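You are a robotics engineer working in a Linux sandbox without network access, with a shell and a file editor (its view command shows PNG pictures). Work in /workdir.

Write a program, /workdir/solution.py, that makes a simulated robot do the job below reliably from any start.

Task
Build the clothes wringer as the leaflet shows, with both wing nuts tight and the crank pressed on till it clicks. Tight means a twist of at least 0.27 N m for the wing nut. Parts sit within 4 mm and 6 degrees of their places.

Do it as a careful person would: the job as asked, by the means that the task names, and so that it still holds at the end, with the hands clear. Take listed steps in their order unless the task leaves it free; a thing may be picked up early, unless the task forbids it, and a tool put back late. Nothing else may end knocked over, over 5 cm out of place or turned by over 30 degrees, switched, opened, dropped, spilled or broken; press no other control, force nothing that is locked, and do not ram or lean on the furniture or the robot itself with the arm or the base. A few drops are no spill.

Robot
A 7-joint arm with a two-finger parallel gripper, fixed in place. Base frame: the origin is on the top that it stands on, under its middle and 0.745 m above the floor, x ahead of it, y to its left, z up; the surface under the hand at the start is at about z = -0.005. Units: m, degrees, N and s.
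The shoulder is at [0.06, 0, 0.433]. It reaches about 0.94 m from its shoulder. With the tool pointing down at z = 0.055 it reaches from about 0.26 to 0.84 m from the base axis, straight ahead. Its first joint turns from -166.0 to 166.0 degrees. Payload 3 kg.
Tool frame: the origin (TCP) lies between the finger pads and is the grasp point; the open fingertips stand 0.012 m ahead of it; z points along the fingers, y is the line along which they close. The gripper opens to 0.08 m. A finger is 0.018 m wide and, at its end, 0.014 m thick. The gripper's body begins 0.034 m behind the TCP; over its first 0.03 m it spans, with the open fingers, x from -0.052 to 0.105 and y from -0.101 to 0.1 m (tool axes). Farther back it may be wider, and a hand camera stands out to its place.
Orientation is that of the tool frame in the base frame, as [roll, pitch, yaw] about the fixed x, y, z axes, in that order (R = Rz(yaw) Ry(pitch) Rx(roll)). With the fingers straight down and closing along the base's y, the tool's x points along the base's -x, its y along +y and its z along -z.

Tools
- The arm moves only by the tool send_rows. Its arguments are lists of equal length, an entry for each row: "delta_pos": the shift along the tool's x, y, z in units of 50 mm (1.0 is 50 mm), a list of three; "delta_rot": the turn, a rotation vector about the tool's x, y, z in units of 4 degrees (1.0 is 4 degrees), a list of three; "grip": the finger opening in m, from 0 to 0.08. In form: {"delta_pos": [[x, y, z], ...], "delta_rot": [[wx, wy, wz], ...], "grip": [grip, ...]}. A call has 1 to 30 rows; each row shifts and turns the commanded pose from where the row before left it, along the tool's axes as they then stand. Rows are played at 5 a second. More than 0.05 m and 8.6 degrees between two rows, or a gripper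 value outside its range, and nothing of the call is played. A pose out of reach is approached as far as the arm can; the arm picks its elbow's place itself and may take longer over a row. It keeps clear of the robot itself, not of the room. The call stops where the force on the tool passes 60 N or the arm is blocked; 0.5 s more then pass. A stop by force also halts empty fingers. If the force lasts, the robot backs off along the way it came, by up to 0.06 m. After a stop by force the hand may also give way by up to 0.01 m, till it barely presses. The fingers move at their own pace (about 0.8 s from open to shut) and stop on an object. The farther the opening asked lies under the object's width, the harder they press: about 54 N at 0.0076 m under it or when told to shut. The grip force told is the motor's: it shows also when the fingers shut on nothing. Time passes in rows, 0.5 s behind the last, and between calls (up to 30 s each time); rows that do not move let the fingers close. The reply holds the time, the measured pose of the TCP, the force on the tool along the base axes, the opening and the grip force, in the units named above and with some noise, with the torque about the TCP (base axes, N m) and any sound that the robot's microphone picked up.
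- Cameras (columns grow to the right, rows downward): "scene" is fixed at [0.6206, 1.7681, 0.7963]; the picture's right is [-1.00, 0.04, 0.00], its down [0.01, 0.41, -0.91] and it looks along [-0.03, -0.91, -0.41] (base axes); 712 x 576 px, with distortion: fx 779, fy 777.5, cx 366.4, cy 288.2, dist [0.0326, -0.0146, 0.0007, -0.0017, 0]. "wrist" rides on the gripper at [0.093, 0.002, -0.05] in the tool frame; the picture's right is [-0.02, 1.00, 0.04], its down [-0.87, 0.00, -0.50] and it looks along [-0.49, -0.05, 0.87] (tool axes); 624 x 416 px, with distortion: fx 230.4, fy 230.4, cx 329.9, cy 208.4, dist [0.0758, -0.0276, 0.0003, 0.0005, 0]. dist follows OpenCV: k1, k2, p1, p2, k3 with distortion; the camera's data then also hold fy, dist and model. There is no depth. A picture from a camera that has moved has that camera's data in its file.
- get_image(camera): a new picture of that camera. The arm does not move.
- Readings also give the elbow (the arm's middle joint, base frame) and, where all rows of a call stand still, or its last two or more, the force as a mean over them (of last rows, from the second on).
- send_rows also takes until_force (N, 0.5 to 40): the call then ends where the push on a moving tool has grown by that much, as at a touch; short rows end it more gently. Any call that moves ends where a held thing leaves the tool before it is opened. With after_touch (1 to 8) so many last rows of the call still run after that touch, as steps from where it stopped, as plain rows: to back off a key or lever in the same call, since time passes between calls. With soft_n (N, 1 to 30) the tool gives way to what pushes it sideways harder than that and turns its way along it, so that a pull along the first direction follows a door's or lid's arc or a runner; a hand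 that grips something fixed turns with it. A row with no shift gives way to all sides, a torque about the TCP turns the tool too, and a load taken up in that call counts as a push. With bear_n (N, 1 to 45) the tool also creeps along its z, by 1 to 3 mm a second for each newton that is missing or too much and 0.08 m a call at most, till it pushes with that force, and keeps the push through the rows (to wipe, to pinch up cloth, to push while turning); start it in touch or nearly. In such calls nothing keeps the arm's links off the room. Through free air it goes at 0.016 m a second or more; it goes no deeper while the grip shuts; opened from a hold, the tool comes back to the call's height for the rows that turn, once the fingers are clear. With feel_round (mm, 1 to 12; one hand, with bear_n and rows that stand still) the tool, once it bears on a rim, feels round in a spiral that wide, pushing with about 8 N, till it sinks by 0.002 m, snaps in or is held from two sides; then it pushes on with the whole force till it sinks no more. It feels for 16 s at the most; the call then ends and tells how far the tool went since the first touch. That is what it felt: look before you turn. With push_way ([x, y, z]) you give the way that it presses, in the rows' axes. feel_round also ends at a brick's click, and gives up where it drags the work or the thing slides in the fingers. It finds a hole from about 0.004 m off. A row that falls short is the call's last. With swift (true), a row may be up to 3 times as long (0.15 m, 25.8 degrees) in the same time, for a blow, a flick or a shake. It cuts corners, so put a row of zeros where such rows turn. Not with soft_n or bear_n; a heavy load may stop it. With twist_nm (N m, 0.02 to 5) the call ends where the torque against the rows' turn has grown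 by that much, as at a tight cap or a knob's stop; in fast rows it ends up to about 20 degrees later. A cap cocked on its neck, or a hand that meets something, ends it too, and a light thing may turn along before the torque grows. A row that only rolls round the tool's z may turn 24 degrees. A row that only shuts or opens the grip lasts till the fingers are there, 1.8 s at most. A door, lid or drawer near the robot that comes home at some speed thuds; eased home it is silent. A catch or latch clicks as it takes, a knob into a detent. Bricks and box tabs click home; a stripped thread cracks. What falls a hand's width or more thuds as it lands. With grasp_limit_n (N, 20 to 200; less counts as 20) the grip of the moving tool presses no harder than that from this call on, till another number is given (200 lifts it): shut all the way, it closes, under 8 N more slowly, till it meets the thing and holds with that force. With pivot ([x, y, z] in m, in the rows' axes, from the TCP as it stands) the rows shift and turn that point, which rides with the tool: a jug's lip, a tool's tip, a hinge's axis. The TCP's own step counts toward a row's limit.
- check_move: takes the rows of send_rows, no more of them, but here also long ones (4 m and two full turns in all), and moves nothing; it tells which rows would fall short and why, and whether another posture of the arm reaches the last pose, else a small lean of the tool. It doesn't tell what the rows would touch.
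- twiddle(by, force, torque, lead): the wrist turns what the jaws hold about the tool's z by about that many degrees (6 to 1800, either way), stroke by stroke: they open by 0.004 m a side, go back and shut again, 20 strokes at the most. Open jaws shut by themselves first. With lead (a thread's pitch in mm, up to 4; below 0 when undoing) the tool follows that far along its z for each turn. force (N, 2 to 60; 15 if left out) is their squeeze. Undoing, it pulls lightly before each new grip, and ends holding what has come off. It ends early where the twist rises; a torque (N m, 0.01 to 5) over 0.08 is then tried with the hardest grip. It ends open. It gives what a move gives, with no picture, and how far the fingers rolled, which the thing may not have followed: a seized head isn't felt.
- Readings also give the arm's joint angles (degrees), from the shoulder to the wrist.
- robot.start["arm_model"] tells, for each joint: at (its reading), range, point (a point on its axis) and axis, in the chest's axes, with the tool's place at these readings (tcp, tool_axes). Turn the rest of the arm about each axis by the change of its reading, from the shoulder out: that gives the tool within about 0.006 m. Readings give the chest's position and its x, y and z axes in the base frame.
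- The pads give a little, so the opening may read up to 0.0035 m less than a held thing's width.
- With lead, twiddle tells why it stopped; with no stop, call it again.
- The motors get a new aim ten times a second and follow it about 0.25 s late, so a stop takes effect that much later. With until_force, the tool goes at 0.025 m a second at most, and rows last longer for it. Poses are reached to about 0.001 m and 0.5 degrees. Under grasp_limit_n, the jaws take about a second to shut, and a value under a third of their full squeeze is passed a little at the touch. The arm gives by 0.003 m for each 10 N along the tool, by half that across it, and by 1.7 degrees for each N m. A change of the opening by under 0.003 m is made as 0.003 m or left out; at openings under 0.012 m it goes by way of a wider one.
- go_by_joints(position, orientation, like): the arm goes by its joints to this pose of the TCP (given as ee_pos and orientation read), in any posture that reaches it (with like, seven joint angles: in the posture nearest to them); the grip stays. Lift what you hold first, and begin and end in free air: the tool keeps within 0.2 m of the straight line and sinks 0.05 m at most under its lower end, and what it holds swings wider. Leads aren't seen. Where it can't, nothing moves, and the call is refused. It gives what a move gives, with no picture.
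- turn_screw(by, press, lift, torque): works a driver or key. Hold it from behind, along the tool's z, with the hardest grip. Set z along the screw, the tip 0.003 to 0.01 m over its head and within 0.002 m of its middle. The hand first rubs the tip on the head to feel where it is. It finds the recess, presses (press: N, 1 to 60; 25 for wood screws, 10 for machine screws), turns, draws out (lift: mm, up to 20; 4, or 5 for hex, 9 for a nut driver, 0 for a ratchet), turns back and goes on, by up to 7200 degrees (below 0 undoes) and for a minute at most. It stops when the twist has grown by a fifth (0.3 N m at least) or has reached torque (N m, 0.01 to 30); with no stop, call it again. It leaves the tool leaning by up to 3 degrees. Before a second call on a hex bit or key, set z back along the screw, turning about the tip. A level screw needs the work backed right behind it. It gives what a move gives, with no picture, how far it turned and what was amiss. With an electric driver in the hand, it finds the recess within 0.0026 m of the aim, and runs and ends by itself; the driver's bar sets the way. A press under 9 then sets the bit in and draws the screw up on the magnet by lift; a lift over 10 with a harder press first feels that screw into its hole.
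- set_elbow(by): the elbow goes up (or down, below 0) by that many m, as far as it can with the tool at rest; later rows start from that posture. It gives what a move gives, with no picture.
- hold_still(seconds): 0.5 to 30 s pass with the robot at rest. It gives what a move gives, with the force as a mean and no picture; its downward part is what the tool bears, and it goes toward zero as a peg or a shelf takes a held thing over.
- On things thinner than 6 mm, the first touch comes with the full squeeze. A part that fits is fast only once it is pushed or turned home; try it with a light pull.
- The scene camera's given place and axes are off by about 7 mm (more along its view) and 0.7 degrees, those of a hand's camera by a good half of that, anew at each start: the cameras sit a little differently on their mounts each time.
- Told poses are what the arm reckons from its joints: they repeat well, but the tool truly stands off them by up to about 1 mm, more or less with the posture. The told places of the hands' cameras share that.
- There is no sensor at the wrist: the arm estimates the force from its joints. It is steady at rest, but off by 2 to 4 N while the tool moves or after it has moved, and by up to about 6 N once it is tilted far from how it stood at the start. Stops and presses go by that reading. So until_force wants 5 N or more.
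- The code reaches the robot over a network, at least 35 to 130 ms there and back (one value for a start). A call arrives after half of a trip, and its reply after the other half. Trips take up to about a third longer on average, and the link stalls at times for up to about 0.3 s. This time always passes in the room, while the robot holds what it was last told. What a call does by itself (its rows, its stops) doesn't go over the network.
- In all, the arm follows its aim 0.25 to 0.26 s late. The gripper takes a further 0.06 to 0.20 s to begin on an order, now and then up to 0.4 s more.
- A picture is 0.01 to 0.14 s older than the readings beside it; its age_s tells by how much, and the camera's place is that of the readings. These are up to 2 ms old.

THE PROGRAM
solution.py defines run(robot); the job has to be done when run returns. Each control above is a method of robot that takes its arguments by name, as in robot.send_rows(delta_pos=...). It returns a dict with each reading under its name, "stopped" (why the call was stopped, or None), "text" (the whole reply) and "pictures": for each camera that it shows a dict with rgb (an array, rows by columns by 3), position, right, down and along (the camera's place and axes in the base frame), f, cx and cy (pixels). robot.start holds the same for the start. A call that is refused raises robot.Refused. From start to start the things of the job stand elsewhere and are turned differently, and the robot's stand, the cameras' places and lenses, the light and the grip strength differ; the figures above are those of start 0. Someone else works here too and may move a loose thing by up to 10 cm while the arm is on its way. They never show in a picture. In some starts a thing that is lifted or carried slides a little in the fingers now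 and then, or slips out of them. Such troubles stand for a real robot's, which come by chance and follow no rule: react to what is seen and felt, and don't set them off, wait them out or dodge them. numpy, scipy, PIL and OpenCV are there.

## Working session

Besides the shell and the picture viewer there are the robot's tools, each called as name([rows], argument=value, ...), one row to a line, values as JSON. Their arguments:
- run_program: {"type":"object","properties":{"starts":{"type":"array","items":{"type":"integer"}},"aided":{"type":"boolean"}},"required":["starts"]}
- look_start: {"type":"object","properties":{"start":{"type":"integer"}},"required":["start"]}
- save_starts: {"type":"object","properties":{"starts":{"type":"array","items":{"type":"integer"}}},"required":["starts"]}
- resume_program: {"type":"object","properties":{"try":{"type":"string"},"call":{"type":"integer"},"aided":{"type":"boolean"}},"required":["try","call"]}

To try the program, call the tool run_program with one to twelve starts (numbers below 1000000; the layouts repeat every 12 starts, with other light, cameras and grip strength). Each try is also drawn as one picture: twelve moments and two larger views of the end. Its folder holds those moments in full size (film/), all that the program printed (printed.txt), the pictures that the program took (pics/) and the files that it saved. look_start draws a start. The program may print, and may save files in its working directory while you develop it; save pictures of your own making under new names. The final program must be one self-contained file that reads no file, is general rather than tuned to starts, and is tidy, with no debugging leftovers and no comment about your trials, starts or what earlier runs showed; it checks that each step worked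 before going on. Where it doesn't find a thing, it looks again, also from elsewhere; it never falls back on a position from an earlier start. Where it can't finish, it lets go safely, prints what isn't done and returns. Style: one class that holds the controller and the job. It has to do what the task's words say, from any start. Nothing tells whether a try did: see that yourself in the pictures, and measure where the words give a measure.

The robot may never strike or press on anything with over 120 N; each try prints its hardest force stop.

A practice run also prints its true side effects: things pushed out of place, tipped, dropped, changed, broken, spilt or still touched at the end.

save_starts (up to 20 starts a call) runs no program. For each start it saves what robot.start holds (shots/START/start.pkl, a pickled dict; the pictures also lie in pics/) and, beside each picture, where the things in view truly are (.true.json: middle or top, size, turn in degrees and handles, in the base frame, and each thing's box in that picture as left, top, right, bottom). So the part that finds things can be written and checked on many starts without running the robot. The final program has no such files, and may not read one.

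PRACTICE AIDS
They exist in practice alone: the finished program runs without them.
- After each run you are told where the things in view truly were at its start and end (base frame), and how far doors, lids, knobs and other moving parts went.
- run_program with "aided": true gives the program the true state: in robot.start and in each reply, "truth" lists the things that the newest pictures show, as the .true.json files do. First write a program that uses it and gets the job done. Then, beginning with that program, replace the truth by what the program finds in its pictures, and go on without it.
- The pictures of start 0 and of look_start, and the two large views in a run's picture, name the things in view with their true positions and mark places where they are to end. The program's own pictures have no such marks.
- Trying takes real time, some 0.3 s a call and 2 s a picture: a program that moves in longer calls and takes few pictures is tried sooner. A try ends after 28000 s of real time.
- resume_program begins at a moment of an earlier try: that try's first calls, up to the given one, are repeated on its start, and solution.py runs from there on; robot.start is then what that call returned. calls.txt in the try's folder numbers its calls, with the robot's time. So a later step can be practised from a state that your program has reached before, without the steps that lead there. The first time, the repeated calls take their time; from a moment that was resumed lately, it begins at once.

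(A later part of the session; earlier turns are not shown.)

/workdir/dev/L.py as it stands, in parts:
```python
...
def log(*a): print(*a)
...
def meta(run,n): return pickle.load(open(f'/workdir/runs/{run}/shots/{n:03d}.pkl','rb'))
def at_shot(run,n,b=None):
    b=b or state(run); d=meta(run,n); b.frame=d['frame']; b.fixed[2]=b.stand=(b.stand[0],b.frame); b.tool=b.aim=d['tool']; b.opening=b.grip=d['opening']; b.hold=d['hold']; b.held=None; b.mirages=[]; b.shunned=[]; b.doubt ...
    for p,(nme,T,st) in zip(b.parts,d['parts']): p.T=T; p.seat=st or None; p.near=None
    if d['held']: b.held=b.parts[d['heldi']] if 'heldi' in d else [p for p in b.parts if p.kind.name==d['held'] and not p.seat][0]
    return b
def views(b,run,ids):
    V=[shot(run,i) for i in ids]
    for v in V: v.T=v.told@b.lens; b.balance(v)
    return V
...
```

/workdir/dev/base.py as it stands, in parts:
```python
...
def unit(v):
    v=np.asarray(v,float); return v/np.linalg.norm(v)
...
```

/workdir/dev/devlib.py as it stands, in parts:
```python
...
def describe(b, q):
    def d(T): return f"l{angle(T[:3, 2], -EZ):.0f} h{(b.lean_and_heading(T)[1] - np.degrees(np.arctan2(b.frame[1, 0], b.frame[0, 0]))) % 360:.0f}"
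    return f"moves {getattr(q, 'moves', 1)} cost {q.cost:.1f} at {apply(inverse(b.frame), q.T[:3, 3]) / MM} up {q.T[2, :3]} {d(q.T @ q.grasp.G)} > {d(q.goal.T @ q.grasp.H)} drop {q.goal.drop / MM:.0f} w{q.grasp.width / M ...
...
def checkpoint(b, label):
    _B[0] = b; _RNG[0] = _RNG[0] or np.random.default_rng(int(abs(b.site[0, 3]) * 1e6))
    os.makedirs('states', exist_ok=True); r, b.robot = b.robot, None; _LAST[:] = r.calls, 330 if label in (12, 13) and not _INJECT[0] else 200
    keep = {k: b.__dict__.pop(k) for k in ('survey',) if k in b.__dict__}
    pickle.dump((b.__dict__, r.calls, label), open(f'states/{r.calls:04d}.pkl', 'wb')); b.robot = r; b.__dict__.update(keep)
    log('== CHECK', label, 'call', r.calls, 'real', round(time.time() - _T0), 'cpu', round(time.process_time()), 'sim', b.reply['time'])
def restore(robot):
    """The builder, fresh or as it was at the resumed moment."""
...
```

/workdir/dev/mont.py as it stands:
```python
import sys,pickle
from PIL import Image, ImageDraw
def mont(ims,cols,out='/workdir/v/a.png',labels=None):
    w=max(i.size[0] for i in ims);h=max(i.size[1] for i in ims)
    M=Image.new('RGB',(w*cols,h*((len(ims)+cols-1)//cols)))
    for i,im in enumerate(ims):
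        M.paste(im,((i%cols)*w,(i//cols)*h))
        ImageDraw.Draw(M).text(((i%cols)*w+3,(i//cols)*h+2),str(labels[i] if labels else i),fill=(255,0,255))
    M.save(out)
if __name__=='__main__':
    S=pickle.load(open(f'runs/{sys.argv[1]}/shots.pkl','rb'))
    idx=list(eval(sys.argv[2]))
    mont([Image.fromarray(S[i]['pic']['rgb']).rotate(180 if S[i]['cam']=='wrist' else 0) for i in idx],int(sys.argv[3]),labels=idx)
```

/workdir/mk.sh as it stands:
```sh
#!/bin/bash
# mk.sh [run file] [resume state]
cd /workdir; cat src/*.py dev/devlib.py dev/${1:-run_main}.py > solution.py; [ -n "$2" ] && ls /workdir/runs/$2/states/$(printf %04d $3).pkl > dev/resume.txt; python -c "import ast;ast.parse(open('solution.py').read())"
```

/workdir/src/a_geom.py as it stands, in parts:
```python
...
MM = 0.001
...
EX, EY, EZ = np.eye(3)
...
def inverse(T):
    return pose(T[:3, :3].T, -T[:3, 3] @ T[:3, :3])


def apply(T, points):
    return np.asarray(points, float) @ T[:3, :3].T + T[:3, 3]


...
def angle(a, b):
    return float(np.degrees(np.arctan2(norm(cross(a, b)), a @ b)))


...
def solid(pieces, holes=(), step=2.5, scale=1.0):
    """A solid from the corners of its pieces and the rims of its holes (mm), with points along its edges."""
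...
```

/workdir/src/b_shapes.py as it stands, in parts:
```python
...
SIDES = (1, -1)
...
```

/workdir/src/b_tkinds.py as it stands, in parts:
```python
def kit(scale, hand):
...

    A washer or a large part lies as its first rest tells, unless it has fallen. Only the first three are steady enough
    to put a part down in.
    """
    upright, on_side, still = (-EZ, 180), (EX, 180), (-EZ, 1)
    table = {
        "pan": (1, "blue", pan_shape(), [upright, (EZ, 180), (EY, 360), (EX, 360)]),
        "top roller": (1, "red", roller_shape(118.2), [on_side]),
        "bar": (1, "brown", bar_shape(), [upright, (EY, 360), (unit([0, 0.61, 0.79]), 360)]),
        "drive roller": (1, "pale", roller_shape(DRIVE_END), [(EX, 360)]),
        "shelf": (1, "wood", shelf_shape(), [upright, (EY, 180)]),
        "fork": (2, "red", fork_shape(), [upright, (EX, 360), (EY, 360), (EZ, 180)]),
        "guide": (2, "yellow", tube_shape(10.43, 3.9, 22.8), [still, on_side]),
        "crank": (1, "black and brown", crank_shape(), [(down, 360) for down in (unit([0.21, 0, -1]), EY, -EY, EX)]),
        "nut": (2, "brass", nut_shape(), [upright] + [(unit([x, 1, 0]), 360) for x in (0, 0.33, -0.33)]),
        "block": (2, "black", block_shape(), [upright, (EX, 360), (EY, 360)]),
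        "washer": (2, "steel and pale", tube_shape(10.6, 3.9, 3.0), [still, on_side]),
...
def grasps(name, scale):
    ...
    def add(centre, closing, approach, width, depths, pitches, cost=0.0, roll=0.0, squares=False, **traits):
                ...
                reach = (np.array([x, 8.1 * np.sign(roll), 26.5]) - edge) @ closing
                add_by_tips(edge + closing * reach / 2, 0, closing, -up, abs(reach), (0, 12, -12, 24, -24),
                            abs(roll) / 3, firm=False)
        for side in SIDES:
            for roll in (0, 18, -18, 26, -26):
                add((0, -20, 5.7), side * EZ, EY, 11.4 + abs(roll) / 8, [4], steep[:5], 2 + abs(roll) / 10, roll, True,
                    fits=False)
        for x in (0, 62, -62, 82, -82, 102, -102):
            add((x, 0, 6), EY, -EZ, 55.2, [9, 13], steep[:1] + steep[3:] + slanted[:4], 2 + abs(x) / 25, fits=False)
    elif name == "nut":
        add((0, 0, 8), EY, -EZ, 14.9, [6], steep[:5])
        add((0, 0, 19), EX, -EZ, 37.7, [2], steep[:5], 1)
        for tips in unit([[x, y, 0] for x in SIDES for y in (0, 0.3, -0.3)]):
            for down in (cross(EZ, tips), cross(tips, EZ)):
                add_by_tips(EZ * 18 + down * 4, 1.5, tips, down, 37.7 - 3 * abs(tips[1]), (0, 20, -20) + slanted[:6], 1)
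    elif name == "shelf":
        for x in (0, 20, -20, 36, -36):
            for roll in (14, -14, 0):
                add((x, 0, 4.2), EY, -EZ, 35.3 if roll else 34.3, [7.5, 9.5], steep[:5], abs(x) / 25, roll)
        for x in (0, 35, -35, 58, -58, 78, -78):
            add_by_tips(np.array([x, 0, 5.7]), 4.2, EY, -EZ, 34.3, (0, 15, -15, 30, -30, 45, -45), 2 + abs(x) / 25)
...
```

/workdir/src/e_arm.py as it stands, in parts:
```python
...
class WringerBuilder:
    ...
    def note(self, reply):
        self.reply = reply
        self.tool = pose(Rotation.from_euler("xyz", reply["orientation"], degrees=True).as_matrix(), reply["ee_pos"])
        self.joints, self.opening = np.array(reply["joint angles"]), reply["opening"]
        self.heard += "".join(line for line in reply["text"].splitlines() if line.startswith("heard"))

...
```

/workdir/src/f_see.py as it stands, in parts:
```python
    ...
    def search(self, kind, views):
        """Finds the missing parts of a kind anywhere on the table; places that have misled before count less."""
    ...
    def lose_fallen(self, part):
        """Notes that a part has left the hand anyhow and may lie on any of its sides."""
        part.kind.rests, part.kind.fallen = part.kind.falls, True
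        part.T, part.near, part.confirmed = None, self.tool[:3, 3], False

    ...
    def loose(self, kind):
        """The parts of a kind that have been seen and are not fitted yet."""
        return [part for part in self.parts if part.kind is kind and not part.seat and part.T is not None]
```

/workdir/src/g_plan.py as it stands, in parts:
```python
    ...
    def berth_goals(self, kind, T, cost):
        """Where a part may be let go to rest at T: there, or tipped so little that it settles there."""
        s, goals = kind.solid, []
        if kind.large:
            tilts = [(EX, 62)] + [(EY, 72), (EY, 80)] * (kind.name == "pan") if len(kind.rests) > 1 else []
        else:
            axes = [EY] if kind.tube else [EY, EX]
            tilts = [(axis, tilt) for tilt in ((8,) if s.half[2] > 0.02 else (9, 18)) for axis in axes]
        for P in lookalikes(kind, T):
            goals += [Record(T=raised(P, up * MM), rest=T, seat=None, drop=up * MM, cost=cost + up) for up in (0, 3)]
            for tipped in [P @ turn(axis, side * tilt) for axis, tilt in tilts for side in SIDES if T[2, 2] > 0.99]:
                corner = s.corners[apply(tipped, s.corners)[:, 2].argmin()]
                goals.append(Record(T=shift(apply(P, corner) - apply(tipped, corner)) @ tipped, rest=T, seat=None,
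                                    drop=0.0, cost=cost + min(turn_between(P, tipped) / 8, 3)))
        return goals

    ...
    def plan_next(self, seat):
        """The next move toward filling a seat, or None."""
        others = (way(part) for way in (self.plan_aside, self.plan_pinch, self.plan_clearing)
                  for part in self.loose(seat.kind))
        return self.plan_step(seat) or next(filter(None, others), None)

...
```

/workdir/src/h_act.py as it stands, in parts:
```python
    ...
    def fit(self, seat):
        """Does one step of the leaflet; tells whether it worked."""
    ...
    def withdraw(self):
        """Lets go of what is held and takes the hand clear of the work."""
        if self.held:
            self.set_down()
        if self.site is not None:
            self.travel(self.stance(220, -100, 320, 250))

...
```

```bash
cd /workdir && python - <<'E'
def sub(f,a,b):
    t=open(f).read(); assert t.count(a)==1,(f,a,t.count(a)); open(f,'w').write(t.replace(a,b))
sub('src/b_tkinds.py','[upright, (EY, 360), (unit([0, 0.61, 0.79]), 360)]','[upright, (EY, 360), (unit([0, 0.66, 0.75]), 360), (EZ, 180)]')
sub('src/b_tkinds.py','''slanted[:4], 2 + abs(x) / 25, fits=False)
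    elif name == "nut":''','''slanted[:4], 2 + abs(x) / 25, fits=False)
            for roll, width, depths in ((0, 55.2, [9, 11.5]), (24, 55, [3.5, 4.5]), (-24, 55, [3.5, 4.5])):
                add((x, 0, 5.7), EY, EZ, width, depths, (0, 16, -16, 31, -31), 2 + abs(x) / 25 + abs(roll) / 6, roll,
                    fits=False)
    elif name == "nut":''')
sub('src/g_plan.py','''        if kind.large:
            tilts = [(EX, 62)]''','''        if T[2, 2] < 0.99:
            tilts = [(EX, 13)] if kind.name == "bar" and T[2, 2] < -0.5 else []
        elif kind.large:
            tilts = [(EX, 62)]''')
sub('src/g_plan.py',' for side in SIDES if T[2, 2] > 0.99]:',' for side in SIDES]:')
E
cat > dev/t_ud.py <<'E'
exec(open('/workdir/dev/L.py').read())
def chain(b,p,most=7):
    out=[]
    for n in range(most):
        t=time.process_time(); pl=b.plan_next(b.steps[9]); dt=time.process_time()-t
        if not pl: print('    NO PLAN',round(dt,1)); return False
        print('   ',pl.part.kind.name,describe(b,pl),'put tilt',round(angle(pl.goal.T[:3,2],EZ)),apply(inverse(b.frame),pl.goal.T[:3,3])/MM,round(dt,1),'s')
        if pl.goal.seat: return True
        pl.part.T=pl.goal.rest
np.set_printoptions(precision=1)
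if __name__=='__main__':
  for run,n in (('065_start423',84),('065_start423',93),('065_start415',int(sys.argv[1]))):
    b=at_shot(run,n); b.held=None; k=b.kinds['bar']; k.rests=k.falls; b.grip=b.opening=.08
    p=b.loose(k)[0]; print(run,n,apply(inverse(b.frame),p.T[:3,3])/MM,p.T[2,:3],len(k.grasps)); chain(b,p)
E
awk '/== CHECK 9 /{f=1} f' runs/065_start415/log.txt | grep -E "^  shot|^inspect|NO PLAN|DROPPED" | cut -c1-100 | head -24; ls runs/065_start415/states
```

```text
  shot 65 call 259 real 1089 cpu 111 sim 514.4
  shot 66 call 262 real 1092 cpu 111 sim 517.7
inspect bar 0.75 (0.58, 0.66, 0.08) moved [-0.4 -0.2  0.9] 1.3 TRUE[0.4 0.3 1.6] tilt 3
DROPPED bar 0.0 0.041
  shot 67 call 273 real 1119 cpu 111 sim 542.0
  shot 68 call 275 real 1122 cpu 112 sim 545.3
  shot 69 call 277 real 1125 cpu 112 sim 548.5
  shot 70 call 279 real 1129 cpu 112 sim 552.4
  shot 71 call 281 real 1144 cpu 118 sim 564.2
  shot 72 call 283 real 1145 cpu 118 sim 565.5
inspect bar 0.6 (0.35, 0.98, 0.14) moved [ 0.3 -0.8  0.5] 4.4 TRUE[ 0.9 -0.  17.4] tilt 176
NO PLAN bar
  shot 73 call 292 real 1189 cpu 122 sim 591.2
  shot 74 call 294 real 1193 cpu 122 sim 594.7
  shot 75 call 296 real 1196 cpu 122 sim 598.0
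  shot 76 call 298 real 1199 cpu 122 sim 601.9
  shot 77 call 300 real 1221 cpu 131 sim 614.5
  shot 78 call 302 real 1224 cpu 131 sim 618.0
  shot 79 call 304 real 1227 cpu 131 sim 621.5
inspect bar 0.97 (0.75, 0.94, 0.06) moved [ 0.3  0.  -0.1] 0.6 TRUE[0.1 0.1 0.3] tilt 176
NO PLAN bar
  shot 80 call 313 real 1264 cpu 133 sim 644.8
  shot 81 call 315 real 1267 cpu 133 sim 648.3
  shot 82 call 317 real 1271 cpu 133 sim 651.7
0028.pkl
0048.pkl
0068.pkl
0144.pkl
0163.pkl
0182.pkl
0200.pkl
0220.pkl
0237.pkl
0257.pkl
```

```bash
cd /workdir && (timeout 500 python dev/t_ud.py 79 > /tmp/ud.txt 2>&1 &) ; cat > dev/t_ud2.py <<'E'
exec(open('/workdir/dev/L.py').read())
import re
for run in ('065_start415','065_start423','065_start413','065_start421','056_start313','056_start323','056_start324','056_start325','052_start311'):
    L=open(f'/workdir/runs/{run}/log.txt').read().split('\n'); ids=[]; fallen=False; cnt=0
    for l in L:
        if l.startswith('  shot'): ids.append(int(l.split()[1]))
        fallen|=l.startswith('DROPPED bar')
        if l.startswith('SEEK bar') and fallen and int(l.split()[2])<7 and cnt<6:
            cnt+=1
            I=ids[-int(l.split()[2]):]; b=at_shot(run,I[-1]); V=views(b,run,I); k=b.kinds['bar']; k.rests=k.falls
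            p=[p for p in b.parts if p.kind is k][0]; p.T=None; t=time.process_time(); b.search(k,V); F=inverse(b.frame)
            tr=[q for n in I for q in meta(run,n)['truth'] or [] if q['name']=='top bar']
            print(run,I[-1],[(round(float(m),2),round(angle(T[:3,2],EZ)),tr and ((apply(T,k.solid.middle)-tr[-1]['centre'])/MM).round(1)) for m,T in b.found[:1]],'true',tr and tr[-1]['tilt'],round(time.process_time()-t,1),flush=True)
E
timeout 550 python dev/t_ud2.py; cat /tmp/ud.txt
```

```text
065_start415 70 [(0.94, 177, array([-0.5, -0. ,  0.5]))] true 176 6.7
065_start415 76 [(0.98, 177, array([-0.3,  0.2,  0.4]))] true 176 7.2
065_start415 83 [(0.98, 177, array([-0.2,  0.7,  0.4]))] true 176 9.5
065_start415 90 [(0.96, 176, array([-0.2,  0.6,  0.3]))] true 176 10.2
065_start415 97 [(0.97, 177, array([-0.8,  0.2,  0.4]))] true 176 10.1
065_start415 104 [(0.95, 177, array([-0.5,  0.5,  0.4]))] true 176 9.9
065_start423 80 [(0.99, 139, array([ 0.2, -0.1,  0.3]))] true 138 21.2
065_start423 90 [(1.0, 180, array([-0.2,  0.4,  0.6]))] true 180 8.2
065_start423 97 [(0.99, 179, array([ 0.5, -0.2,  0.5]))] true 180 7.6
065_start423 104 [(0.96, 179, array([ 0.1, -0.1,  0.4]))] true 180 9.1
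065_start423 111 [(0.82, 138, array([-0. ,  0.3,  0.3]))] true 138 11.1
065_start423 118 [(0.77, 179, array([0.1, 0.3, 0.9]))] true 180 11.3
065_start413 77 [(0.91, 1, array([ 0. , -0.4,  0.4]))] true 0 7.8
065_start421 65 [(0.89, 2, array([-0.4, -0.3,  0.3]))] true 0 7.3
056_start313 56 [(0.92, 1, array([-0.9, -0.8,  0.5]))] true 0 7.3
056_start323 66 [(0.91, 1, array([-0.9,  0.3, -0.2]))] true 0 3.7
056_start324 68 [(0.86, 12, array([-0.4, -0.6,  0.2]))] true 12 24.3
056_start325 57 [(0.89, 0, array([-0.4, -1.1,  1.3]))] true 0 8.6
052_start311 61 [(0.88, 138, array([-0.3,  0. , -1.1]))] true 138 6.5
052_start311 68 [(0.87, 138, array([ 0.2,  1.2, -0.6]))] true 138 6.8
052_start311 75 [(0.88, 138, array([ 0.4,  1. , -1. ]))] true 138 6.5
052_start311 82 [(0.89, 138, array([ 0.6,  0.7, -1.3]))] true 138 6.6
052_start311 89 [(0.87, 138, array([ 0.6,  0.6, -1.1]))] true 138 6.5
052_start311 96 [(0.88, 138, array([ 0.5,  0.9, -0.9]))] true 138 6.3
065_start423 84 [ -35.3 -151.6   26.8] [ 0.  -0.7 -0.8] 745
    bar moves 3 cost 36.5 at [ -35.3 -151.6   26.8] up [ 0.  -0.7 -0.8] l17 h175 > l17 h223 drop 0 w56 G[ 0.  -1.4  2.6]  put tilt 139 [ -94.7 -189.1   26.6] 0.4 s
    bar moves 2 cost 20.3 at [ -94.7 -189.1   26.6] up [ 0.  -0.7 -0.8] l24 h224 > l29 h191 drop 0 w15 G[ -0.6 -23.8   4. ]  put tilt 62 [-104.4 -167.6   24.1] 0.3 s
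    bar moves 1 cost 5.3 at [-101.1 -182.    -0.5] up [0. 0. 1.] l0 h13 > l0 h360 drop 0 w16 G[ 0.   0.  28.7]  put tilt 0 [  0.    0.  140.9] 0.0 s
065_start423 93 [ -31.6 -161.    28.5] [ 0.  0. -1.] 745
    bar moves 3 cost 34.0 at [ -31.6 -161.    28.5] up [ 0.  0. -1.] l0 h341 > l28 h223 drop 0 w56 G[ 0.   0.  -3.2]  put tilt 152 [ -78.6 -184.5   29.2] 0.3 s
    bar moves 2 cost 20.3 at [ -74.5 -189.1   26.6] up [ 0.  -0.7 -0.8] l24 h224 > l29 h191 drop 0 w15 G[ -0.6 -23.8   4. ]  put tilt 62 [ -84.1 -167.6   24.1] 0.2 s
    bar moves 1 cost 5.3 at [ -80.9 -182.    -0.5] up [0. 0. 1.] l0 h13 > l0 h360 drop 0 w16 G[ 0.   0.  28.7]  put tilt 0 [  0.    0.  140.9] 0.0 s
065_start415 79 [-146.8 -104.1   27.9] [ 0.  -0.1 -1. ] 727
    bar moves 3 cost 35.0 at [-146.8 -104.1   27.9] up [ 0.  -0.1 -1. ] l3 h270 > l28 h39 drop 0 w53 G[ 0.  0. -6.]  put tilt 152 [ -94.7 -176.6   27.9] 0.4 s
    bar moves 2 cost 20.5 at [ -91.  -181.2   25.4] up [ 0.  -0.7 -0.8] l24 h221 > l29 h187 drop 0 w14 G[ -0.6 -22.9   3.8]  put tilt 62 [ -99.  -160.1   23.1] 0.3 s
    bar moves 1 cost 5.2 at [ -96.7 -174.1   -0.5] up [0. 0. 1.] l0 h9 > l0 h0 drop 0 w16 G[ 0.   0.  27.8]  put tilt 0 [  0.   -0.  134.7] 0.0 s
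```

```bash
cd /workdir && cat > dev/run_x.py <<'E'
def run(robot):
    b, label = restore(robot)
    try:
        b.note(b.robot.hold_still(seconds=0.5)); b.aim, b.grip = b.tool, min(0.08, b.opening)
        b.lose_fallen(b.loose(b.kinds['bar'])[0])
        checkpoint(b, 9); print('bar', b.fit(b.steps[9]))
        b.withdraw()
    except Exception:
        log(traceback.format_exc()); print(traceback.format_exc()[-500:])
E
./mk.sh run_x 065_start423 244; cat dev/resume.txt
```

```text
/workdir/runs/065_start423/states/0244.pkl
```

resume_program(try="065_start423", call=288, aided=true)

```text
start 423: the program ran to its end; ended at 708 s after 64 calls; force stops 1, the hardest at 79 N; side effects: none; picture: runs/067_start423/film.png
truly, at the start (base frame, m): drip pan middle [0.624, 0.22, 0.011], turned -44.0 degrees; drive roller middle [0.71, -0.005, 0.024], turned 137.0 degrees; top roller middle [0.647, 0.04, 0.024], turned 137.0 degrees; top bar middle [0.867, -0.047, 0.015], turned -124.0 degrees; feed shelf middle [0.469, 0.383, 0.013], turned -32.0 degrees; bearing fork middle [0.328, 0.325, 0.031], turned 83.0 degrees; pressure block middle [0.227, 0.255, 0.013], turned 176.0 degrees; coil spring middle [0.179, 0.47, 0.001], turned -172.0 degrees; cloth guide middle [0.151, 0.297, 0.012], turned -6.0 degrees; steel washer middle [0.24, 0.461, 0.01], turned -51.0 degrees; bearing fork middle [0.303, 0.265, 0.031], turned -58.0 degrees; pressure block middle [0.368, 0.376, 0.013], turned 48.0 degrees; coil spring middle [0.131, 0.454, 0.001], turned 1.0 degrees; cloth guide middle [0.166, 0.341, 0.012], turned 123.0 degrees; steel washer middle [0.296, 0.52, 0.01], turned -59.0 degrees; wringer crank middle [0.464, 0.293, 0.01],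 turned 54.0 degrees
truly, at the end (base frame, m): drip pan middle [0.462, 0.132, 0.023], turned -43.0 degrees; drive roller middle [0.455, 0.139, 0.06], turned 47.0 degrees; top roller middle [0.461, 0.132, 0.099], turned 47.0 degrees; top bar middle [0.462, 0.133, 0.156], turned -42.0 degrees; feed shelf middle [0.469, 0.383, 0.013], turned -32.0 degrees; bearing fork middle [0.385, 0.203, 0.074], turned -43.0 degrees; pressure block middle [0.538, 0.062, 0.117], turned 137.0 degrees; coil spring middle [0.386, 0.203, 0.13], turned 149.0 degrees; cloth guide middle [0.151, 0.297, 0.012], turned -6.0 degrees; steel washer middle [0.24, 0.461, 0.01], turned -51.0 degrees; bearing fork middle [0.538, 0.061, 0.074], turned 137.0 degrees; pressure block middle [0.385, 0.203, 0.117], turned -42.0 degrees; cloth guide middle [0.166, 0.341, 0.012], turned 123.0 degrees; steel washer middle [0.296, 0.52, 0.01], turned -59.0 degrees; wringer crank middle [0.462, 0.292, 0.01], turned 50.0 degrees; wing nut middle [0.421, 0.482, 0.001], turned -41.0 degrees
bar True
```

```bash
cd /workdir; cp bak/solution_064.py solution.py; grep -v -E "^  shot|^  review" runs/067_start423/log.txt | cut -c1-250 | tail -n +18
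```

```text
travel [ -96.1 -159.    94.9] [131, 96] False
  play 11  at [ -96.2 -158.4   95.3] err [-0.3 -0.5  0.4] 0.29 [-1.2, 1.0, 2.2] open 0.0677 q [51.0, 57.0, -37.0, 95.0, 30.0, 56.0, 50.0] 
travel [ -36.4 -164.2   74.9] [96, 76] False
  play 3  at [ -36.9 -164.4   74.8] err [ 0.5 -0.2 -0.1] 0.26 [-1.6, 0.6, 3.0] open 0.0677 q [57.0, 57.0, -36.0, 99.0, 33.0, 54.0, 54.0] 
inspect bar 0.9 (0.69, 0.94, 0.1) moved [ 0.2 -0.1 -0.1] 0.0 TRUE[-0.6  0.   0.2] tilt 138
  play 2  at [ -36.3 -159.7   61.7] err [ 0.3 -0.4  0.4] 0.17 [-1.8, 3.2, 2.9] open 0.0677 q [56.0, 58.0, -35.0, 99.0, 33.0, 53.0, 53.0] 
  play 12 {'until_force': 9} at [ -35.1 -150.8   29.3] err [0.5 0.2 0.3] 0.15 [-1.7, 0.8, 0.0] open 0.0677 q [55.0, 61.0, -33.0, 99.0, 34.0, 49.0, 53.0] 
  play 2 {'until_force': 9} at [ -34.8 -149.3   26.9] err [0.2 0.5 0.7] 0.36 [-0.8, 0.5, 1.1] open 0.0677 q [55.0, 61.0, -33.0, 99.0, 34.0, 49.0, 53.0] 
  play 2 {'grasp_limit_n': 200} at [ -36.6 -159.    47.6] err [ 8.1  6.4 21.4] 1.4 [4.6, 3.8, 13.7] open 0.0116 q [55.0, 59.0, -33.0, 100.0, 34.0, 49.0, 53.0] stopped in row 1: the force on the tool passed its limit at 79 N (the readings are from aft
took bar width 55.6 11.6 [ 0.5 -3.7 23. ] 65.6
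  play 2  at [ -36.5 -158.7   47.3] err [-0.3 -0.1 -0.3] 0.3 [-1.0, -0.4, 1.7] open 0.0673 q [55.0, 59.0, -33.0, 100.0, 34.0, 50.0, 53.0] 
TAKE FAILED
  play 6  at [ -35.3 -159.7   68.4] err [-4.6 -2.5 -6.7] 0.89 [-0.5, 0.4, 1.8] open 0.0673 q [56.0, 57.0, -34.0, 100.0, 32.0, 53.0, 54.0] 
travel [ -34.7 -142.2  165.8] [76, 167] False
  play 7  at [ -33.5 -138.6  159.1] err [-3.3 -1.8 -6.6] 0.79 [-1.9, 0.2, 0.6] open 0.08 q [58.0, 35.0, -34.0, 122.0, 35.0, 34.0, 31.0] 
travel [ -34.7 -142.2  165.8] [160, 167] False
  play 14  at [ -35.7 -142.4  165.8] err [ 0.9 -0.5  0.1] 0.3 [-2.0, -0.4, 1.6] open 0.08 q [43.0, 30.0, -19.0, 123.0, 19.0, 30.0, -39.0] 
travel [ -34.7 -142.2  165.8] [167, 167] False
  play 13  at [ -34.7 -142.   165.6] err [-0.1 -0.2 -0.1] 0.13 [-1.0, 0.9, 0.8] open 0.08 q [26.0, 28.0, -4.0, 123.0, 4.0, 28.0, -108.0] 
EXAMINE bar 2
inspect bar 0.35 (0.28, 0.52, 0.23) moved [ 1.3 -4.  -0.1] 0.4 TRUE[ -4.4  -3.5 -10.9] tilt 90
wider 0.92
plan bar moves 2 cost 18.3 at [ -35.5 -150.9   27.2] up [-0. -1.  0.] l0 h175 > l28 h193 drop 0 w12 G[  0.  -24.2   5.8] 
travel [ -64.9 -142.7  110.1] [167, 111] False
  play 25  at [ -64.7 -142.9  109.9] err [ 0.   0.3 -0.2] 0.24 [-0.7, -0.5, 0.7] open 0.0237 q [54.0, 45.0, -33.0, 115.0, 44.0, 33.0, 38.0] 
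travel [ -35.  -145.3   87.1] [111, 88] False
  play 2  at [ -35.2 -145.3   87. ] err [ 0.1 -0.1 -0.1] 0.23 [-1.3, -0.3, 2.0] open 0.0237 q [55.0, 46.0, -30.0, 116.0, 46.0, 30.0, 39.0] 
inspect bar 0.96 (0.74, 0.95, 0.06) moved [-0.3  0.1  0.2] 0.1 TRUE[-0.   0.2  0.8] tilt 90
  play 2  at [ -34.9 -145.1   75.1] err [ 0.3 -0.3  0. ] 0.33 [-1.0, 2.9, 1.4] open 0.0237 q [55.0, 48.0, -30.0, 115.0, 48.0, 30.0, 38.0] 
  play 9 {'until_force': 9} at [ -34.5 -144.9   54.6] err [ 0.1 -0.3  0. ] 0.24 [-1.3, 1.4, 0.8] open 0.0237 q [53.0, 50.0, -27.0, 114.0, 50.0, 28.0, 37.0] 
  play 2 {'until_force': 9} at [ -34.5 -145.1   51.1] err [ 0.  -0.2 -0.5] 0.32 [0.3, 0.8, 0.2] open 0.0237 q [53.0, 51.0, -27.0, 113.0, 50.0, 28.0, 37.0] 
  play 2 {'grasp_limit_n': 200} at [ -34.5 -145.2   51.1] err [ 0.1 -0.1 -0.5] 0.35 [0.0, 0.9, 0.3] open 0.0111 q [53.0, 51.0, -27.0, 113.0, 50.0, 28.0, 37.0] 
took bar width 11.5 11.1 [-0.2 -0.1 -0.5] 66.4
  play 6  at [ -34.1 -145.3   76.3] err [-0.2  0.2 -0.3] 0.39 [-1.3, 0.7, -1.6] open 0.0111 q [55.0, 48.0, -29.0, 116.0, 48.0, 29.0, 38.0] 
travel [-102.9 -173.5   61.8] [110, 80] False
  play 12  at [-103.2 -173.4   61.2] err [ 0.2 -0.3 -0.6] 0.37 [-2.5, -0.8, -0.3] open 0.0111 q [51.0, 68.0, -38.0, 82.0, 22.0, 64.0, 43.0] 
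hold bar 1.0 [-0. -0.  0.] [ 0.1  0.4 -0.2] [0.57, 0.58] TRUE[0.4 0.3 1.1] tilt 62 TRUE[0.3 0.3 1.2] tilt 62
  play 8 {'until_force': 7} at [-102.8 -173.7   47.8] err [0.2 0.  0.5] 0.37 [-1.4, 2.6, 3.1] open 0.0111 q [51.0, 69.0, -37.0, 81.0, 22.0, 63.0, 43.0] 
  play 2  at [-102.9 -173.5   46.9] err [ 0.2 -0.2 -0.4] 0.11 [0.0, 2.4, 2.9] open 0.0172 q [51.0, 70.0, -37.0, 80.0, 22.0, 64.0, 43.0] 
  play 9  at [ -98.5 -189.6   78.8] err [-0.2  0.1  0.2] 0.21 [-1.7, 2.6, 0.9] open 0.0172 q [51.0, 67.0, -38.0, 79.0, 21.0, 67.0, 44.0] 
plan bar moves 1 cost 5.3 at [-101.1 -182.    -0.5] up [0. 0. 1.] l0 h13 > l0 h360 drop 0 w16 G[ 0.   0.  28.7] 
travel [ -42.6 -169.    83.3] [80, 84] False
  play 29  at [ -42.9 -168.5   83.5] err [-0.1 -0.6  0.2] 0.14 [-2.2, 1.5, 3.6] open 0.0281 q [17.0, 43.0, 5.0, 114.0, -8.0, 24.0, -122.0] 
travel [-101.1 -182.1   60.3] [84, 61] False
  play 3  at [-101.2 -182.5   60. ] err [ 0.3  0.3 -0.3] 0.14 [0.2, 0.9, 0.1] open 0.0281 q [14.0, 50.0, 4.0, 103.0, -7.0, 27.0, -127.0] 
inspect bar 0.81 (0.6, 0.93, 0.07) moved [0.7 1.3 0.1] 0.5 TRUE[ 0.1 -0.1  0.5] tilt 0
  play 2  at [-101.1 -183.1   47.9] err [ 0.2 -0.2 -0.4] 0.26 [0.4, 1.7, 2.6] open 0.0281 q [14.0, 52.0, 4.0, 102.0, -7.0, 26.0, -128.0] 
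  play 8 {'until_force': 9} at [-100.1 -183.5   31.3] err [-0.3  0.2 -0.4] 0.4 [-0.5, 0.5, 2.4] open 0.0281 q [14.0, 54.0, 4.0, 100.0, -8.0, 26.0, -127.0] 
  play 2 {'until_force': 9} at [-100.8 -183.2   28.8] err [-0.5  0.   0.1] 0.55 [0.6, 0.5, 3.1] open 0.0281 q [14.0, 55.0, 4.0, 100.0, -8.0, 26.0, -127.0] 
  play 2 {'grasp_limit_n': 200} at [-100.8 -183.1   28.7] err [-0.6 -0.1  0. ] 0.48 [0.4, 1.0, 3.0] open 0.0168 q [14.0, 55.0, 4.0, 100.0, -8.0, 26.0, -127.0] 
took bar width 16.4 16.8 [ 0.1 -0.4  0.4] 66.1
  play 6  at [-100.9 -183.8   53.4] err [-0.1  0.3 -0.3] 0.55 [-0.4, 2.8, -0.5] open 0.0168 q [14.0, 51.0, 5.0, 102.0, -8.0, 28.0, -127.0] 
travel [  0.1  -0.  212.2] [110, 250] False
  play 13  at [ -0.1   0.  217.5] err [ 0.1 -0.2  0.3] 0.35 [-2.6, 1.0, 0.0] open 0.0168 q [11.0, 4.0, 7.0, 152.0, -0.0, 24.0, -119.0] 
  play 3 {'until_force': 10} at [ -0.2   0.1 211.7] err [ 0.2 -0.5 -0.2] 0.35 [-1.6, -0.2, 0.0] open 0.0168 q [11.0, 5.0, 7.0, 152.0, -0.0, 23.0, -119.0] 
hold bar 0.5 [-0.  -0.2 -0. ] [ 0.3 -0.1  0.1] [0.47, 0.47] TRUE[-0.6 -0.6  0.3] tilt 1 TRUE[-0.6 -0.7  0.3] tilt 1
  play 3  at [  0.1   0.1 205.5] err [ 0.1 -0.6  0.1] 0.2 [-2.7, 0.6, -0.9] open 0.0168 q [11.0, 6.0, 7.0, 152.0, -2.0, 22.0, -118.0] 
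  play 3  at [  0.3  -0.1 201. ] err [ 0.  -0.4 -0.1] 0.39 [-2.8, 3.8, 1.0] open 0.0168 q [11.0, 7.0, 7.0, 152.0, -1.0, 22.0, -118.0] 
  play 14 {'until_force': 7} at [  0.    0.  169.8] err [ 0.  -0.5  0.8] 0.41 [2.1, 1.3, 3.2] open 0.0168 q [11.0, 12.0, 6.0, 151.0, -4.0, 16.0, -117.0] 
left -0.2 of 28.2 [0. 0. 0.] TRUE[-0.1 -0.6  0.5] tilt 0
hold bar 0.5 [-0.1 -0.2 -0. ] [ 0.3 -0.1  0.1] [0.49, 0.49] TRUE[-0.5 -1.   0.6] tilt 0 TRUE[-0.5 -1.1  0.6] tilt 0
  play 2  at [  0.1  -0.  168.9] err [ 0.  -0.4 -0.1] 0.41 [0.5, 1.1, 3.9] open 0.0227 q [12.0, 13.0, 6.0, 151.0, -4.0, 16.0, -117.0] 
  play 9  at [  0.7  -0.1 198.8] err [-0.3 -0.2 -0.3] 0.07 [-0.7, 2.9, -0.5] open 0.0227 q [11.0, 7.0, 7.0, 152.0, -3.0, 20.0, -117.0] 
follow 1 0.27 0.27 [ 0.  -0.2 -0. ] 0.08
seen bar 1 [0.57, 0.57, 0.57] [-0.3 -0.5  0.1] 0.6 merit 0.66 seat TRUE[-0.   0.8  0.6] tilt 0
travel [ 220. -100.  320.] [200, 321] False
  play 17  at [220.  -99.1 320.2] err [-0.6 -0.7  0.2] 0.17 [-2.7, -0.1, -0.1] open 0.0227 q [26.0, -5.0, 24.0, 142.0, 3.0, 43.0, 20.0] 
```

View /workdir/runs/067_start423/film.png

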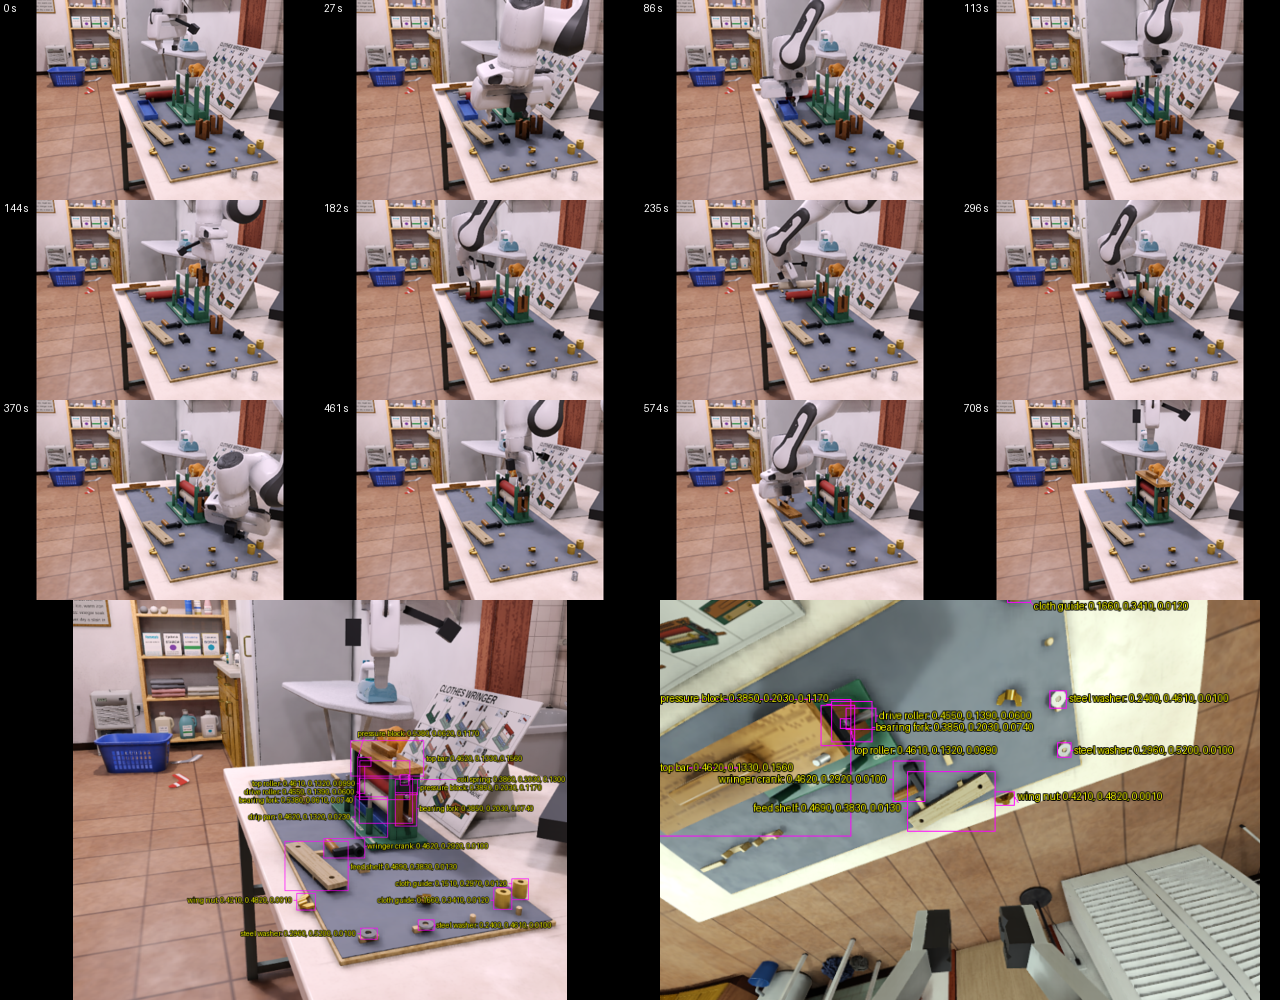

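```bash
cd /workdir && python - <<'E'
def sub(f,a,b):
    t=open(f).read(); assert t.count(a)==1,(f,a,t.count(a)); open(f,'w').write(t.replace(a,b))
sub('src/b_tkinds.py','''            for roll, width, depths in ((0, 55.2, [9, 11.5]), (24, 55, [3.5, 4.5]), (-24, 55, [3.5, 4.5])):
                add((x, 0, 5.7), EY, EZ, width, depths, (0, 16, -16, 31, -31), 2 + abs(x) / 25 + abs(roll) / 6, roll,
                    fits=False)
''','''            add((x, 0, 5.7), EY, EZ, 55.2, [9, 11.5], steep[:1] + steep[3:], 2 + abs(x) / 25, fits=False)
''')
E
diff -r bak/src_064 src; timeout 500 python dev/t_ud.py 79; ./mk.sh run_x 065_start423 244
```

```text
diff -r bak/src_064/b_tkinds.py src/b_tkinds.py
13c13
<         "bar": (1, "brown", bar_shape(), [upright, (EY, 360), (unit([0, 0.61, 0.79]), 360)]),
---
>         "bar": (1, "brown", bar_shape(), [upright, (EY, 360), (unit([0, 0.66, 0.75]), 360), (EZ, 180)]),
116a117
>             add((x, 0, 5.7), EY, EZ, 55.2, [9, 11.5], steep[:1] + steep[3:], 2 + abs(x) / 25, fits=False)
diff -r bak/src_064/g_plan.py src/g_plan.py
150c150,152
<         if kind.large:
---
>         if T[2, 2] < 0.99:
>             tilts = [(EX, 13)] if kind.name == "bar" and T[2, 2] < -0.5 else []
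>         elif kind.large:
157c159
<             for tipped in [P @ turn(axis, side * tilt) for axis, tilt in tilts for side in SIDES if T[2, 2] > 0.99]:
---
>             for tipped in [P @ turn(axis, side * tilt) for axis, tilt in tilts for side in SIDES]:
065_start423 84 [ -35.3 -151.6   26.8] [ 0.  -0.7 -0.8] 645
    shelf moves 1 cost 6.7 at [ 164.3 -189.5    7.7] up [-0.  0.  1.] l8 h190 > l8 h313 drop 0 w35 G[ 1.3  0.  13.7]  put tilt 0 [ 283.2 -141.6   -0.5] 0.5 s
    NO PLAN 0.4
065_start423 93 [ -31.6 -161.    28.5] [ 0.  0. -1.] 645
    bar moves 3 cost 34.0 at [ -31.6 -161.    28.5] up [ 0.  0. -1.] l0 h341 > l28 h223 drop 0 w56 G[ 0.   0.  -3.2]  put tilt 152 [ -78.6 -184.5   29.2] 0.3 s
    bar moves 2 cost 20.3 at [ -74.5 -189.1   26.6] up [ 0.  -0.7 -0.8] l24 h224 > l29 h191 drop 0 w15 G[ -0.6 -23.8   4. ]  put tilt 62 [ -84.1 -167.6   24.1] 0.2 s
    bar moves 1 cost 5.3 at [ -80.9 -182.    -0.5] up [0. 0. 1.] l0 h13 > l0 h360 drop 0 w16 G[ 0.   0.  28.7]  put tilt 0 [  0.    0.  140.9] 0.0 s
065_start415 79 [-146.8 -104.1   27.9] [ 0.  -0.1 -1. ] 623
    bar moves 3 cost 35.0 at [-146.8 -104.1   27.9] up [ 0.  -0.1 -1. ] l3 h270 > l28 h39 drop 0 w53 G[ 0.  0. -6.]  put tilt 152 [ -94.7 -176.6   27.9] 0.4 s
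    bar moves 2 cost 20.5 at [ -91.  -181.2   25.4] up [ 0.  -0.7 -0.8] l24 h221 > l29 h187 drop 0 w14 G[ -0.6 -22.9   3.8]  put tilt 62 [ -99.  -160.1   23.1] 0.2 s
    bar moves 1 cost 5.2 at [ -96.7 -174.1   -0.5] up [0. 0. 1.] l0 h9 > l0 h0 drop 0 w16 G[ 0.   0.  27.8]  put tilt 0 [  0.   -0.  134.7] 0.0 s
```

resume_program(try="065_start423", call=288, aided=true)

```text
start 423: the program ran to its end; ended at 862 s after 141 calls; force stops 0; side effects: none; picture: runs/068_start423/film.png
truly, at the start (base frame, m): drip pan middle [0.624, 0.22, 0.011], turned -44.0 degrees; drive roller middle [0.71, -0.005, 0.024], turned 137.0 degrees; top roller middle [0.647, 0.04, 0.024], turned 137.0 degrees; top bar middle [0.867, -0.047, 0.015], turned -124.0 degrees; feed shelf middle [0.469, 0.383, 0.013], turned -32.0 degrees; bearing fork middle [0.328, 0.325, 0.031], turned 83.0 degrees; pressure block middle [0.227, 0.255, 0.013], turned 176.0 degrees; coil spring middle [0.179, 0.47, 0.001], turned -172.0 degrees; cloth guide middle [0.151, 0.297, 0.012], turned -6.0 degrees; steel washer middle [0.24, 0.461, 0.01], turned -51.0 degrees; bearing fork middle [0.303, 0.265, 0.031], turned -58.0 degrees; pressure block middle [0.368, 0.376, 0.013], turned 48.0 degrees; coil spring middle [0.131, 0.454, 0.001], turned 1.0 degrees; cloth guide middle [0.166, 0.341, 0.012], turned 123.0 degrees; steel washer middle [0.296, 0.52, 0.01], turned -59.0 degrees; wringer crank middle [0.464, 0.293, 0.01], turned 54.0 degrees
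truly, at the end (base frame, m): drip pan middle [0.462, 0.132, 0.023], turned -43.0 degrees; drive roller middle [0.455, 0.139, 0.06], turned 47.0 degrees; top roller middle [0.461, 0.132, 0.098], turned 47.0 degrees; top bar middle [0.462, 0.132, 0.156], turned 137.0 degrees; feed shelf middle [0.349, 0.428, 0.005], turned 90.0 degrees; bearing fork middle [0.385, 0.203, 0.074], turned -43.0 degrees; pressure block middle [0.538, 0.062, 0.117], turned 137.0 degrees; coil spring middle [0.386, 0.203, 0.13], turned 149.0 degrees; cloth guide middle [0.151, 0.297, 0.012], turned -6.0 degrees; steel washer middle [0.24, 0.461, 0.01], turned -51.0 degrees; bearing fork middle [0.538, 0.061, 0.074], turned 137.0 degrees; pressure block middle [0.385, 0.203, 0.117], turned -43.0 degrees; cloth guide middle [0.166, 0.341, 0.012], turned 123.0 degrees; steel washer middle [0.296, 0.52, 0.01], turned -59.0 degrees; wringer crank middle [0.464, 0.293, 0.01], turned 54.0 degrees; wing nut middle [0.421, 0.482, 0.001], turned -41.0 degrees
bar True
```

```bash
cd /workdir; grep -v -E "^  shot|^  play|^travel|^  review" runs/068_start423/log.txt | cut -c1-200; grep "grasp_limit" runs/068_start423/log.txt | cut -c1-150; ./mk.sh run_x 065_start415 257; cat dev/resume.txt
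```

```text
resumed 9 245 [0.5117, 0.1491, 0.2012] [0.5116, 0.1492, 0.2011]
== CHECK 9 call 246 real 3 cpu 1 sim 586.2
SEEK bar 6 [(np.float64(0.99), array([ -35.3, -151.7,   26.6]))]
EXAMINE bar 3
inspect bar 0.99 (0.75, 0.94, 0.02) moved [-0.  -0.2 -0. ] 0.0 TRUE[-0.4  0.1  0.2] tilt 138
plan shelf moves 1 cost 6.7 at [ 164.3 -189.5    7.7] up [-0.  0.  1.] l8 h190 > l8 h313 drop 0 w35 G[ 1.3  0.  13.7] 
inspect shelf 0.95 (0.74, 0.93, 0.08) moved [-0.2 -0.1 -0.2] 0.9 TRUE[0.1 0.  0.2] tilt 0
took shelf width 34.7 33.5 [-0.1 -0.5 -0.4] 65.6
hold shelf 0.1 [-0.1 -0.  -0. ] [ 0.  0. -0.] [0.71, 0.71] TRUE[-0.8 -0.2  0.9] tilt 0 TRUE[-0.7 -0.2  0.9] tilt 0
NO PLAN bar
DRAG bar [13.1 58.5  0. ]
SEEK bar 4 [(np.float64(1.0), array([ -36.6, -152.8,   28.4]))]
plan bar moves 3 cost 34.1 at [ -36.6 -152.8   28.4] up [ 0. -0. -1.] l0 h330 > l28 h223 drop 0 w56 G[ 0.   0.  -3.2] 
inspect bar 0.9 (0.71, 0.92, 0.15) moved [ 0.4 -0.8  0.2] 0.4 TRUE[-0.7  0.2  0.6] tilt 180
took bar width 55.8 55.3 [-0.1  0.2 -0.5] 65.9
DROPPED bar 0.0 0.0553
SEEK bar 4 [(np.float64(1.03), array([ -46. , -166.6,   26.5]))]
EXAMINE bar 3
inspect bar 1.03 (0.78, 0.98, 0.01) moved [ 0.1 -0.  -0. ] 0.2 TRUE[-0.2 -0.2  0.2] tilt 138
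NO PLAN bar
DRAG bar [40.6 44.1  0. ]
SEEK bar 4 [(np.float64(0.9), array([ -50.3, -193.1,   28.7]))]
plan bar moves 3 cost 33.9 at [ -50.3 -193.1   28.7] up [ 0.  0. -1.] l1 h314 > l28 h223 drop 0 w56 G[ 0.   0.  -3.2] 
inspect bar 0.84 (0.67, 0.98, 0.26) moved [-0.3 -0.7 -0.2] 0.7 TRUE[-1.   0.9  0.5] tilt 180
took bar width 55.8 55.3 [-0.4 -0.1 -1. ] 66.0
hold bar 0.3 [-0. -0.  0.] [ 0.  -0.1  0.1] [0.5, 0.52] TRUE[1.6 0.9 0.4] tilt 151 TRUE[1.6 1.  0.3] tilt 151
plan bar moves 2 cost 20.3 at [ -74.5 -189.1   26.6] up [ 0.  -0.7 -0.8] l24 h224 > l29 h191 drop 0 w15 G[ -0.6 -23.8   4. ] 
inspect bar 0.85 (0.66, 0.96, 0.22) moved [ 2.2  0.6 -0.2] 0.2 TRUE[-0.3 -0.6  0.1] tilt 138
took bar width 14.8 11.2 [ 2.2 -7.9  8.1] 65.8
hold bar 9.6 [ 1.  -0.2 -6.8] [ 0.5  1.2 -0. ] [0.44, 0.58] TRUE[ 2.2  4.3 -4.9] tilt 63 TRUE[2.9 1.4 1.4] tilt 63
SLID
REPLAN True True False
hold bar 0.4 [ 0.  -0.1  0. ] [0.3 0.1 0. ] [0.64, 0.61] TRUE[3.2 0.6 0.4] tilt 63 TRUE[3.1 0.7 0.4] tilt 63
plan bar moves 1 cost 5.3 at [ -80.9 -182.    -0.5] up [0. 0. 1.] l0 h13 > l0 h360 drop 0 w16 G[ 0.   0.  28.7] 
inspect bar 0.83 (0.42, 0.91, 0.19) moved [4.1 1.5 0.1] 0.4 TRUE[-0.3 -0.4  0.5] tilt 0
took bar width 16.4 16.8 [ 0.2  0.2 -0. ] 65.9
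hold bar 0.7 [-0. -0. -0.] [-0.4 -0.1  0.2] [0.45, 0.46] TRUE[-0.3 -0.6  0.1] tilt 0 TRUE[-0.3 -0.7  0.1] tilt 0
left -0.3 of 28.2 [0. 0. 0.] TRUE[ 0.  -0.   0.4] tilt 0
hold bar 0.6 [-0.  -0.1  0. ] [-0.4 -0.2  0.1] [0.48, 0.49] TRUE[-0.3 -0.1  0.4] tilt 0 TRUE[-0.3 -0.2  0.4] tilt 0
follow 1 0.29 0.3 [ 0.2 -0.2 -0. ] 0.08
seen bar 1 [0.57, 0.57, 0.57] [-0.4 -0.3 -0. ] 0.3 merit 0.66 seat TRUE[0.7 0.1 0.6] tilt 0
  play 2 {'grasp_limit_n': 200} at [ 163.3 -190.    20.7] err [ 0.9  0.  -0.5] 0.27 [-1.4, 1.4, 1.9] open 0.0335 q [62.0, 52.0, -17.0, 111.0, 50.0, 29
  play 2 {'grasp_limit_n': 200} at [ -37.6 -152.6   31.3] err [ 0.5 -0.1 -0.2] 0.24 [0.0, 1.6, 2.0] open 0.0553 q [19.0, 49.0, 2.0, 114.0, -5.0, 18.0,
  play 2 {'grasp_limit_n': 200} at [ -50.8 -192.    30.7] err [ 0.1  0.  -0.6] 0.2 [-1.2, 0.4, 2.5] open 0.0553 q [10.0, 54.0, 11.0, 103.0, -21.0, 26.
  play 2 {'grasp_limit_n': 200} at [ -89.7 -181.6   49.4] err [ 2.9  4.3 10. ] 1.58 [-2.7, 9.9, 19.9] open 0.0112 q [-2.0, 55.0, 19.0, 101.0, 18.0, 32
  play 2 {'grasp_limit_n': 200} at [ -82.6 -186.1   28.3] err [-0.3 -0.1  0.2] 0.16 [-1.8, 1.7, 2.3] open 0.0168 q [-3.0, 58.0, 22.0, 100.0, -40.0, 30
/workdir/runs/065_start415/states/0257.pkl
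```

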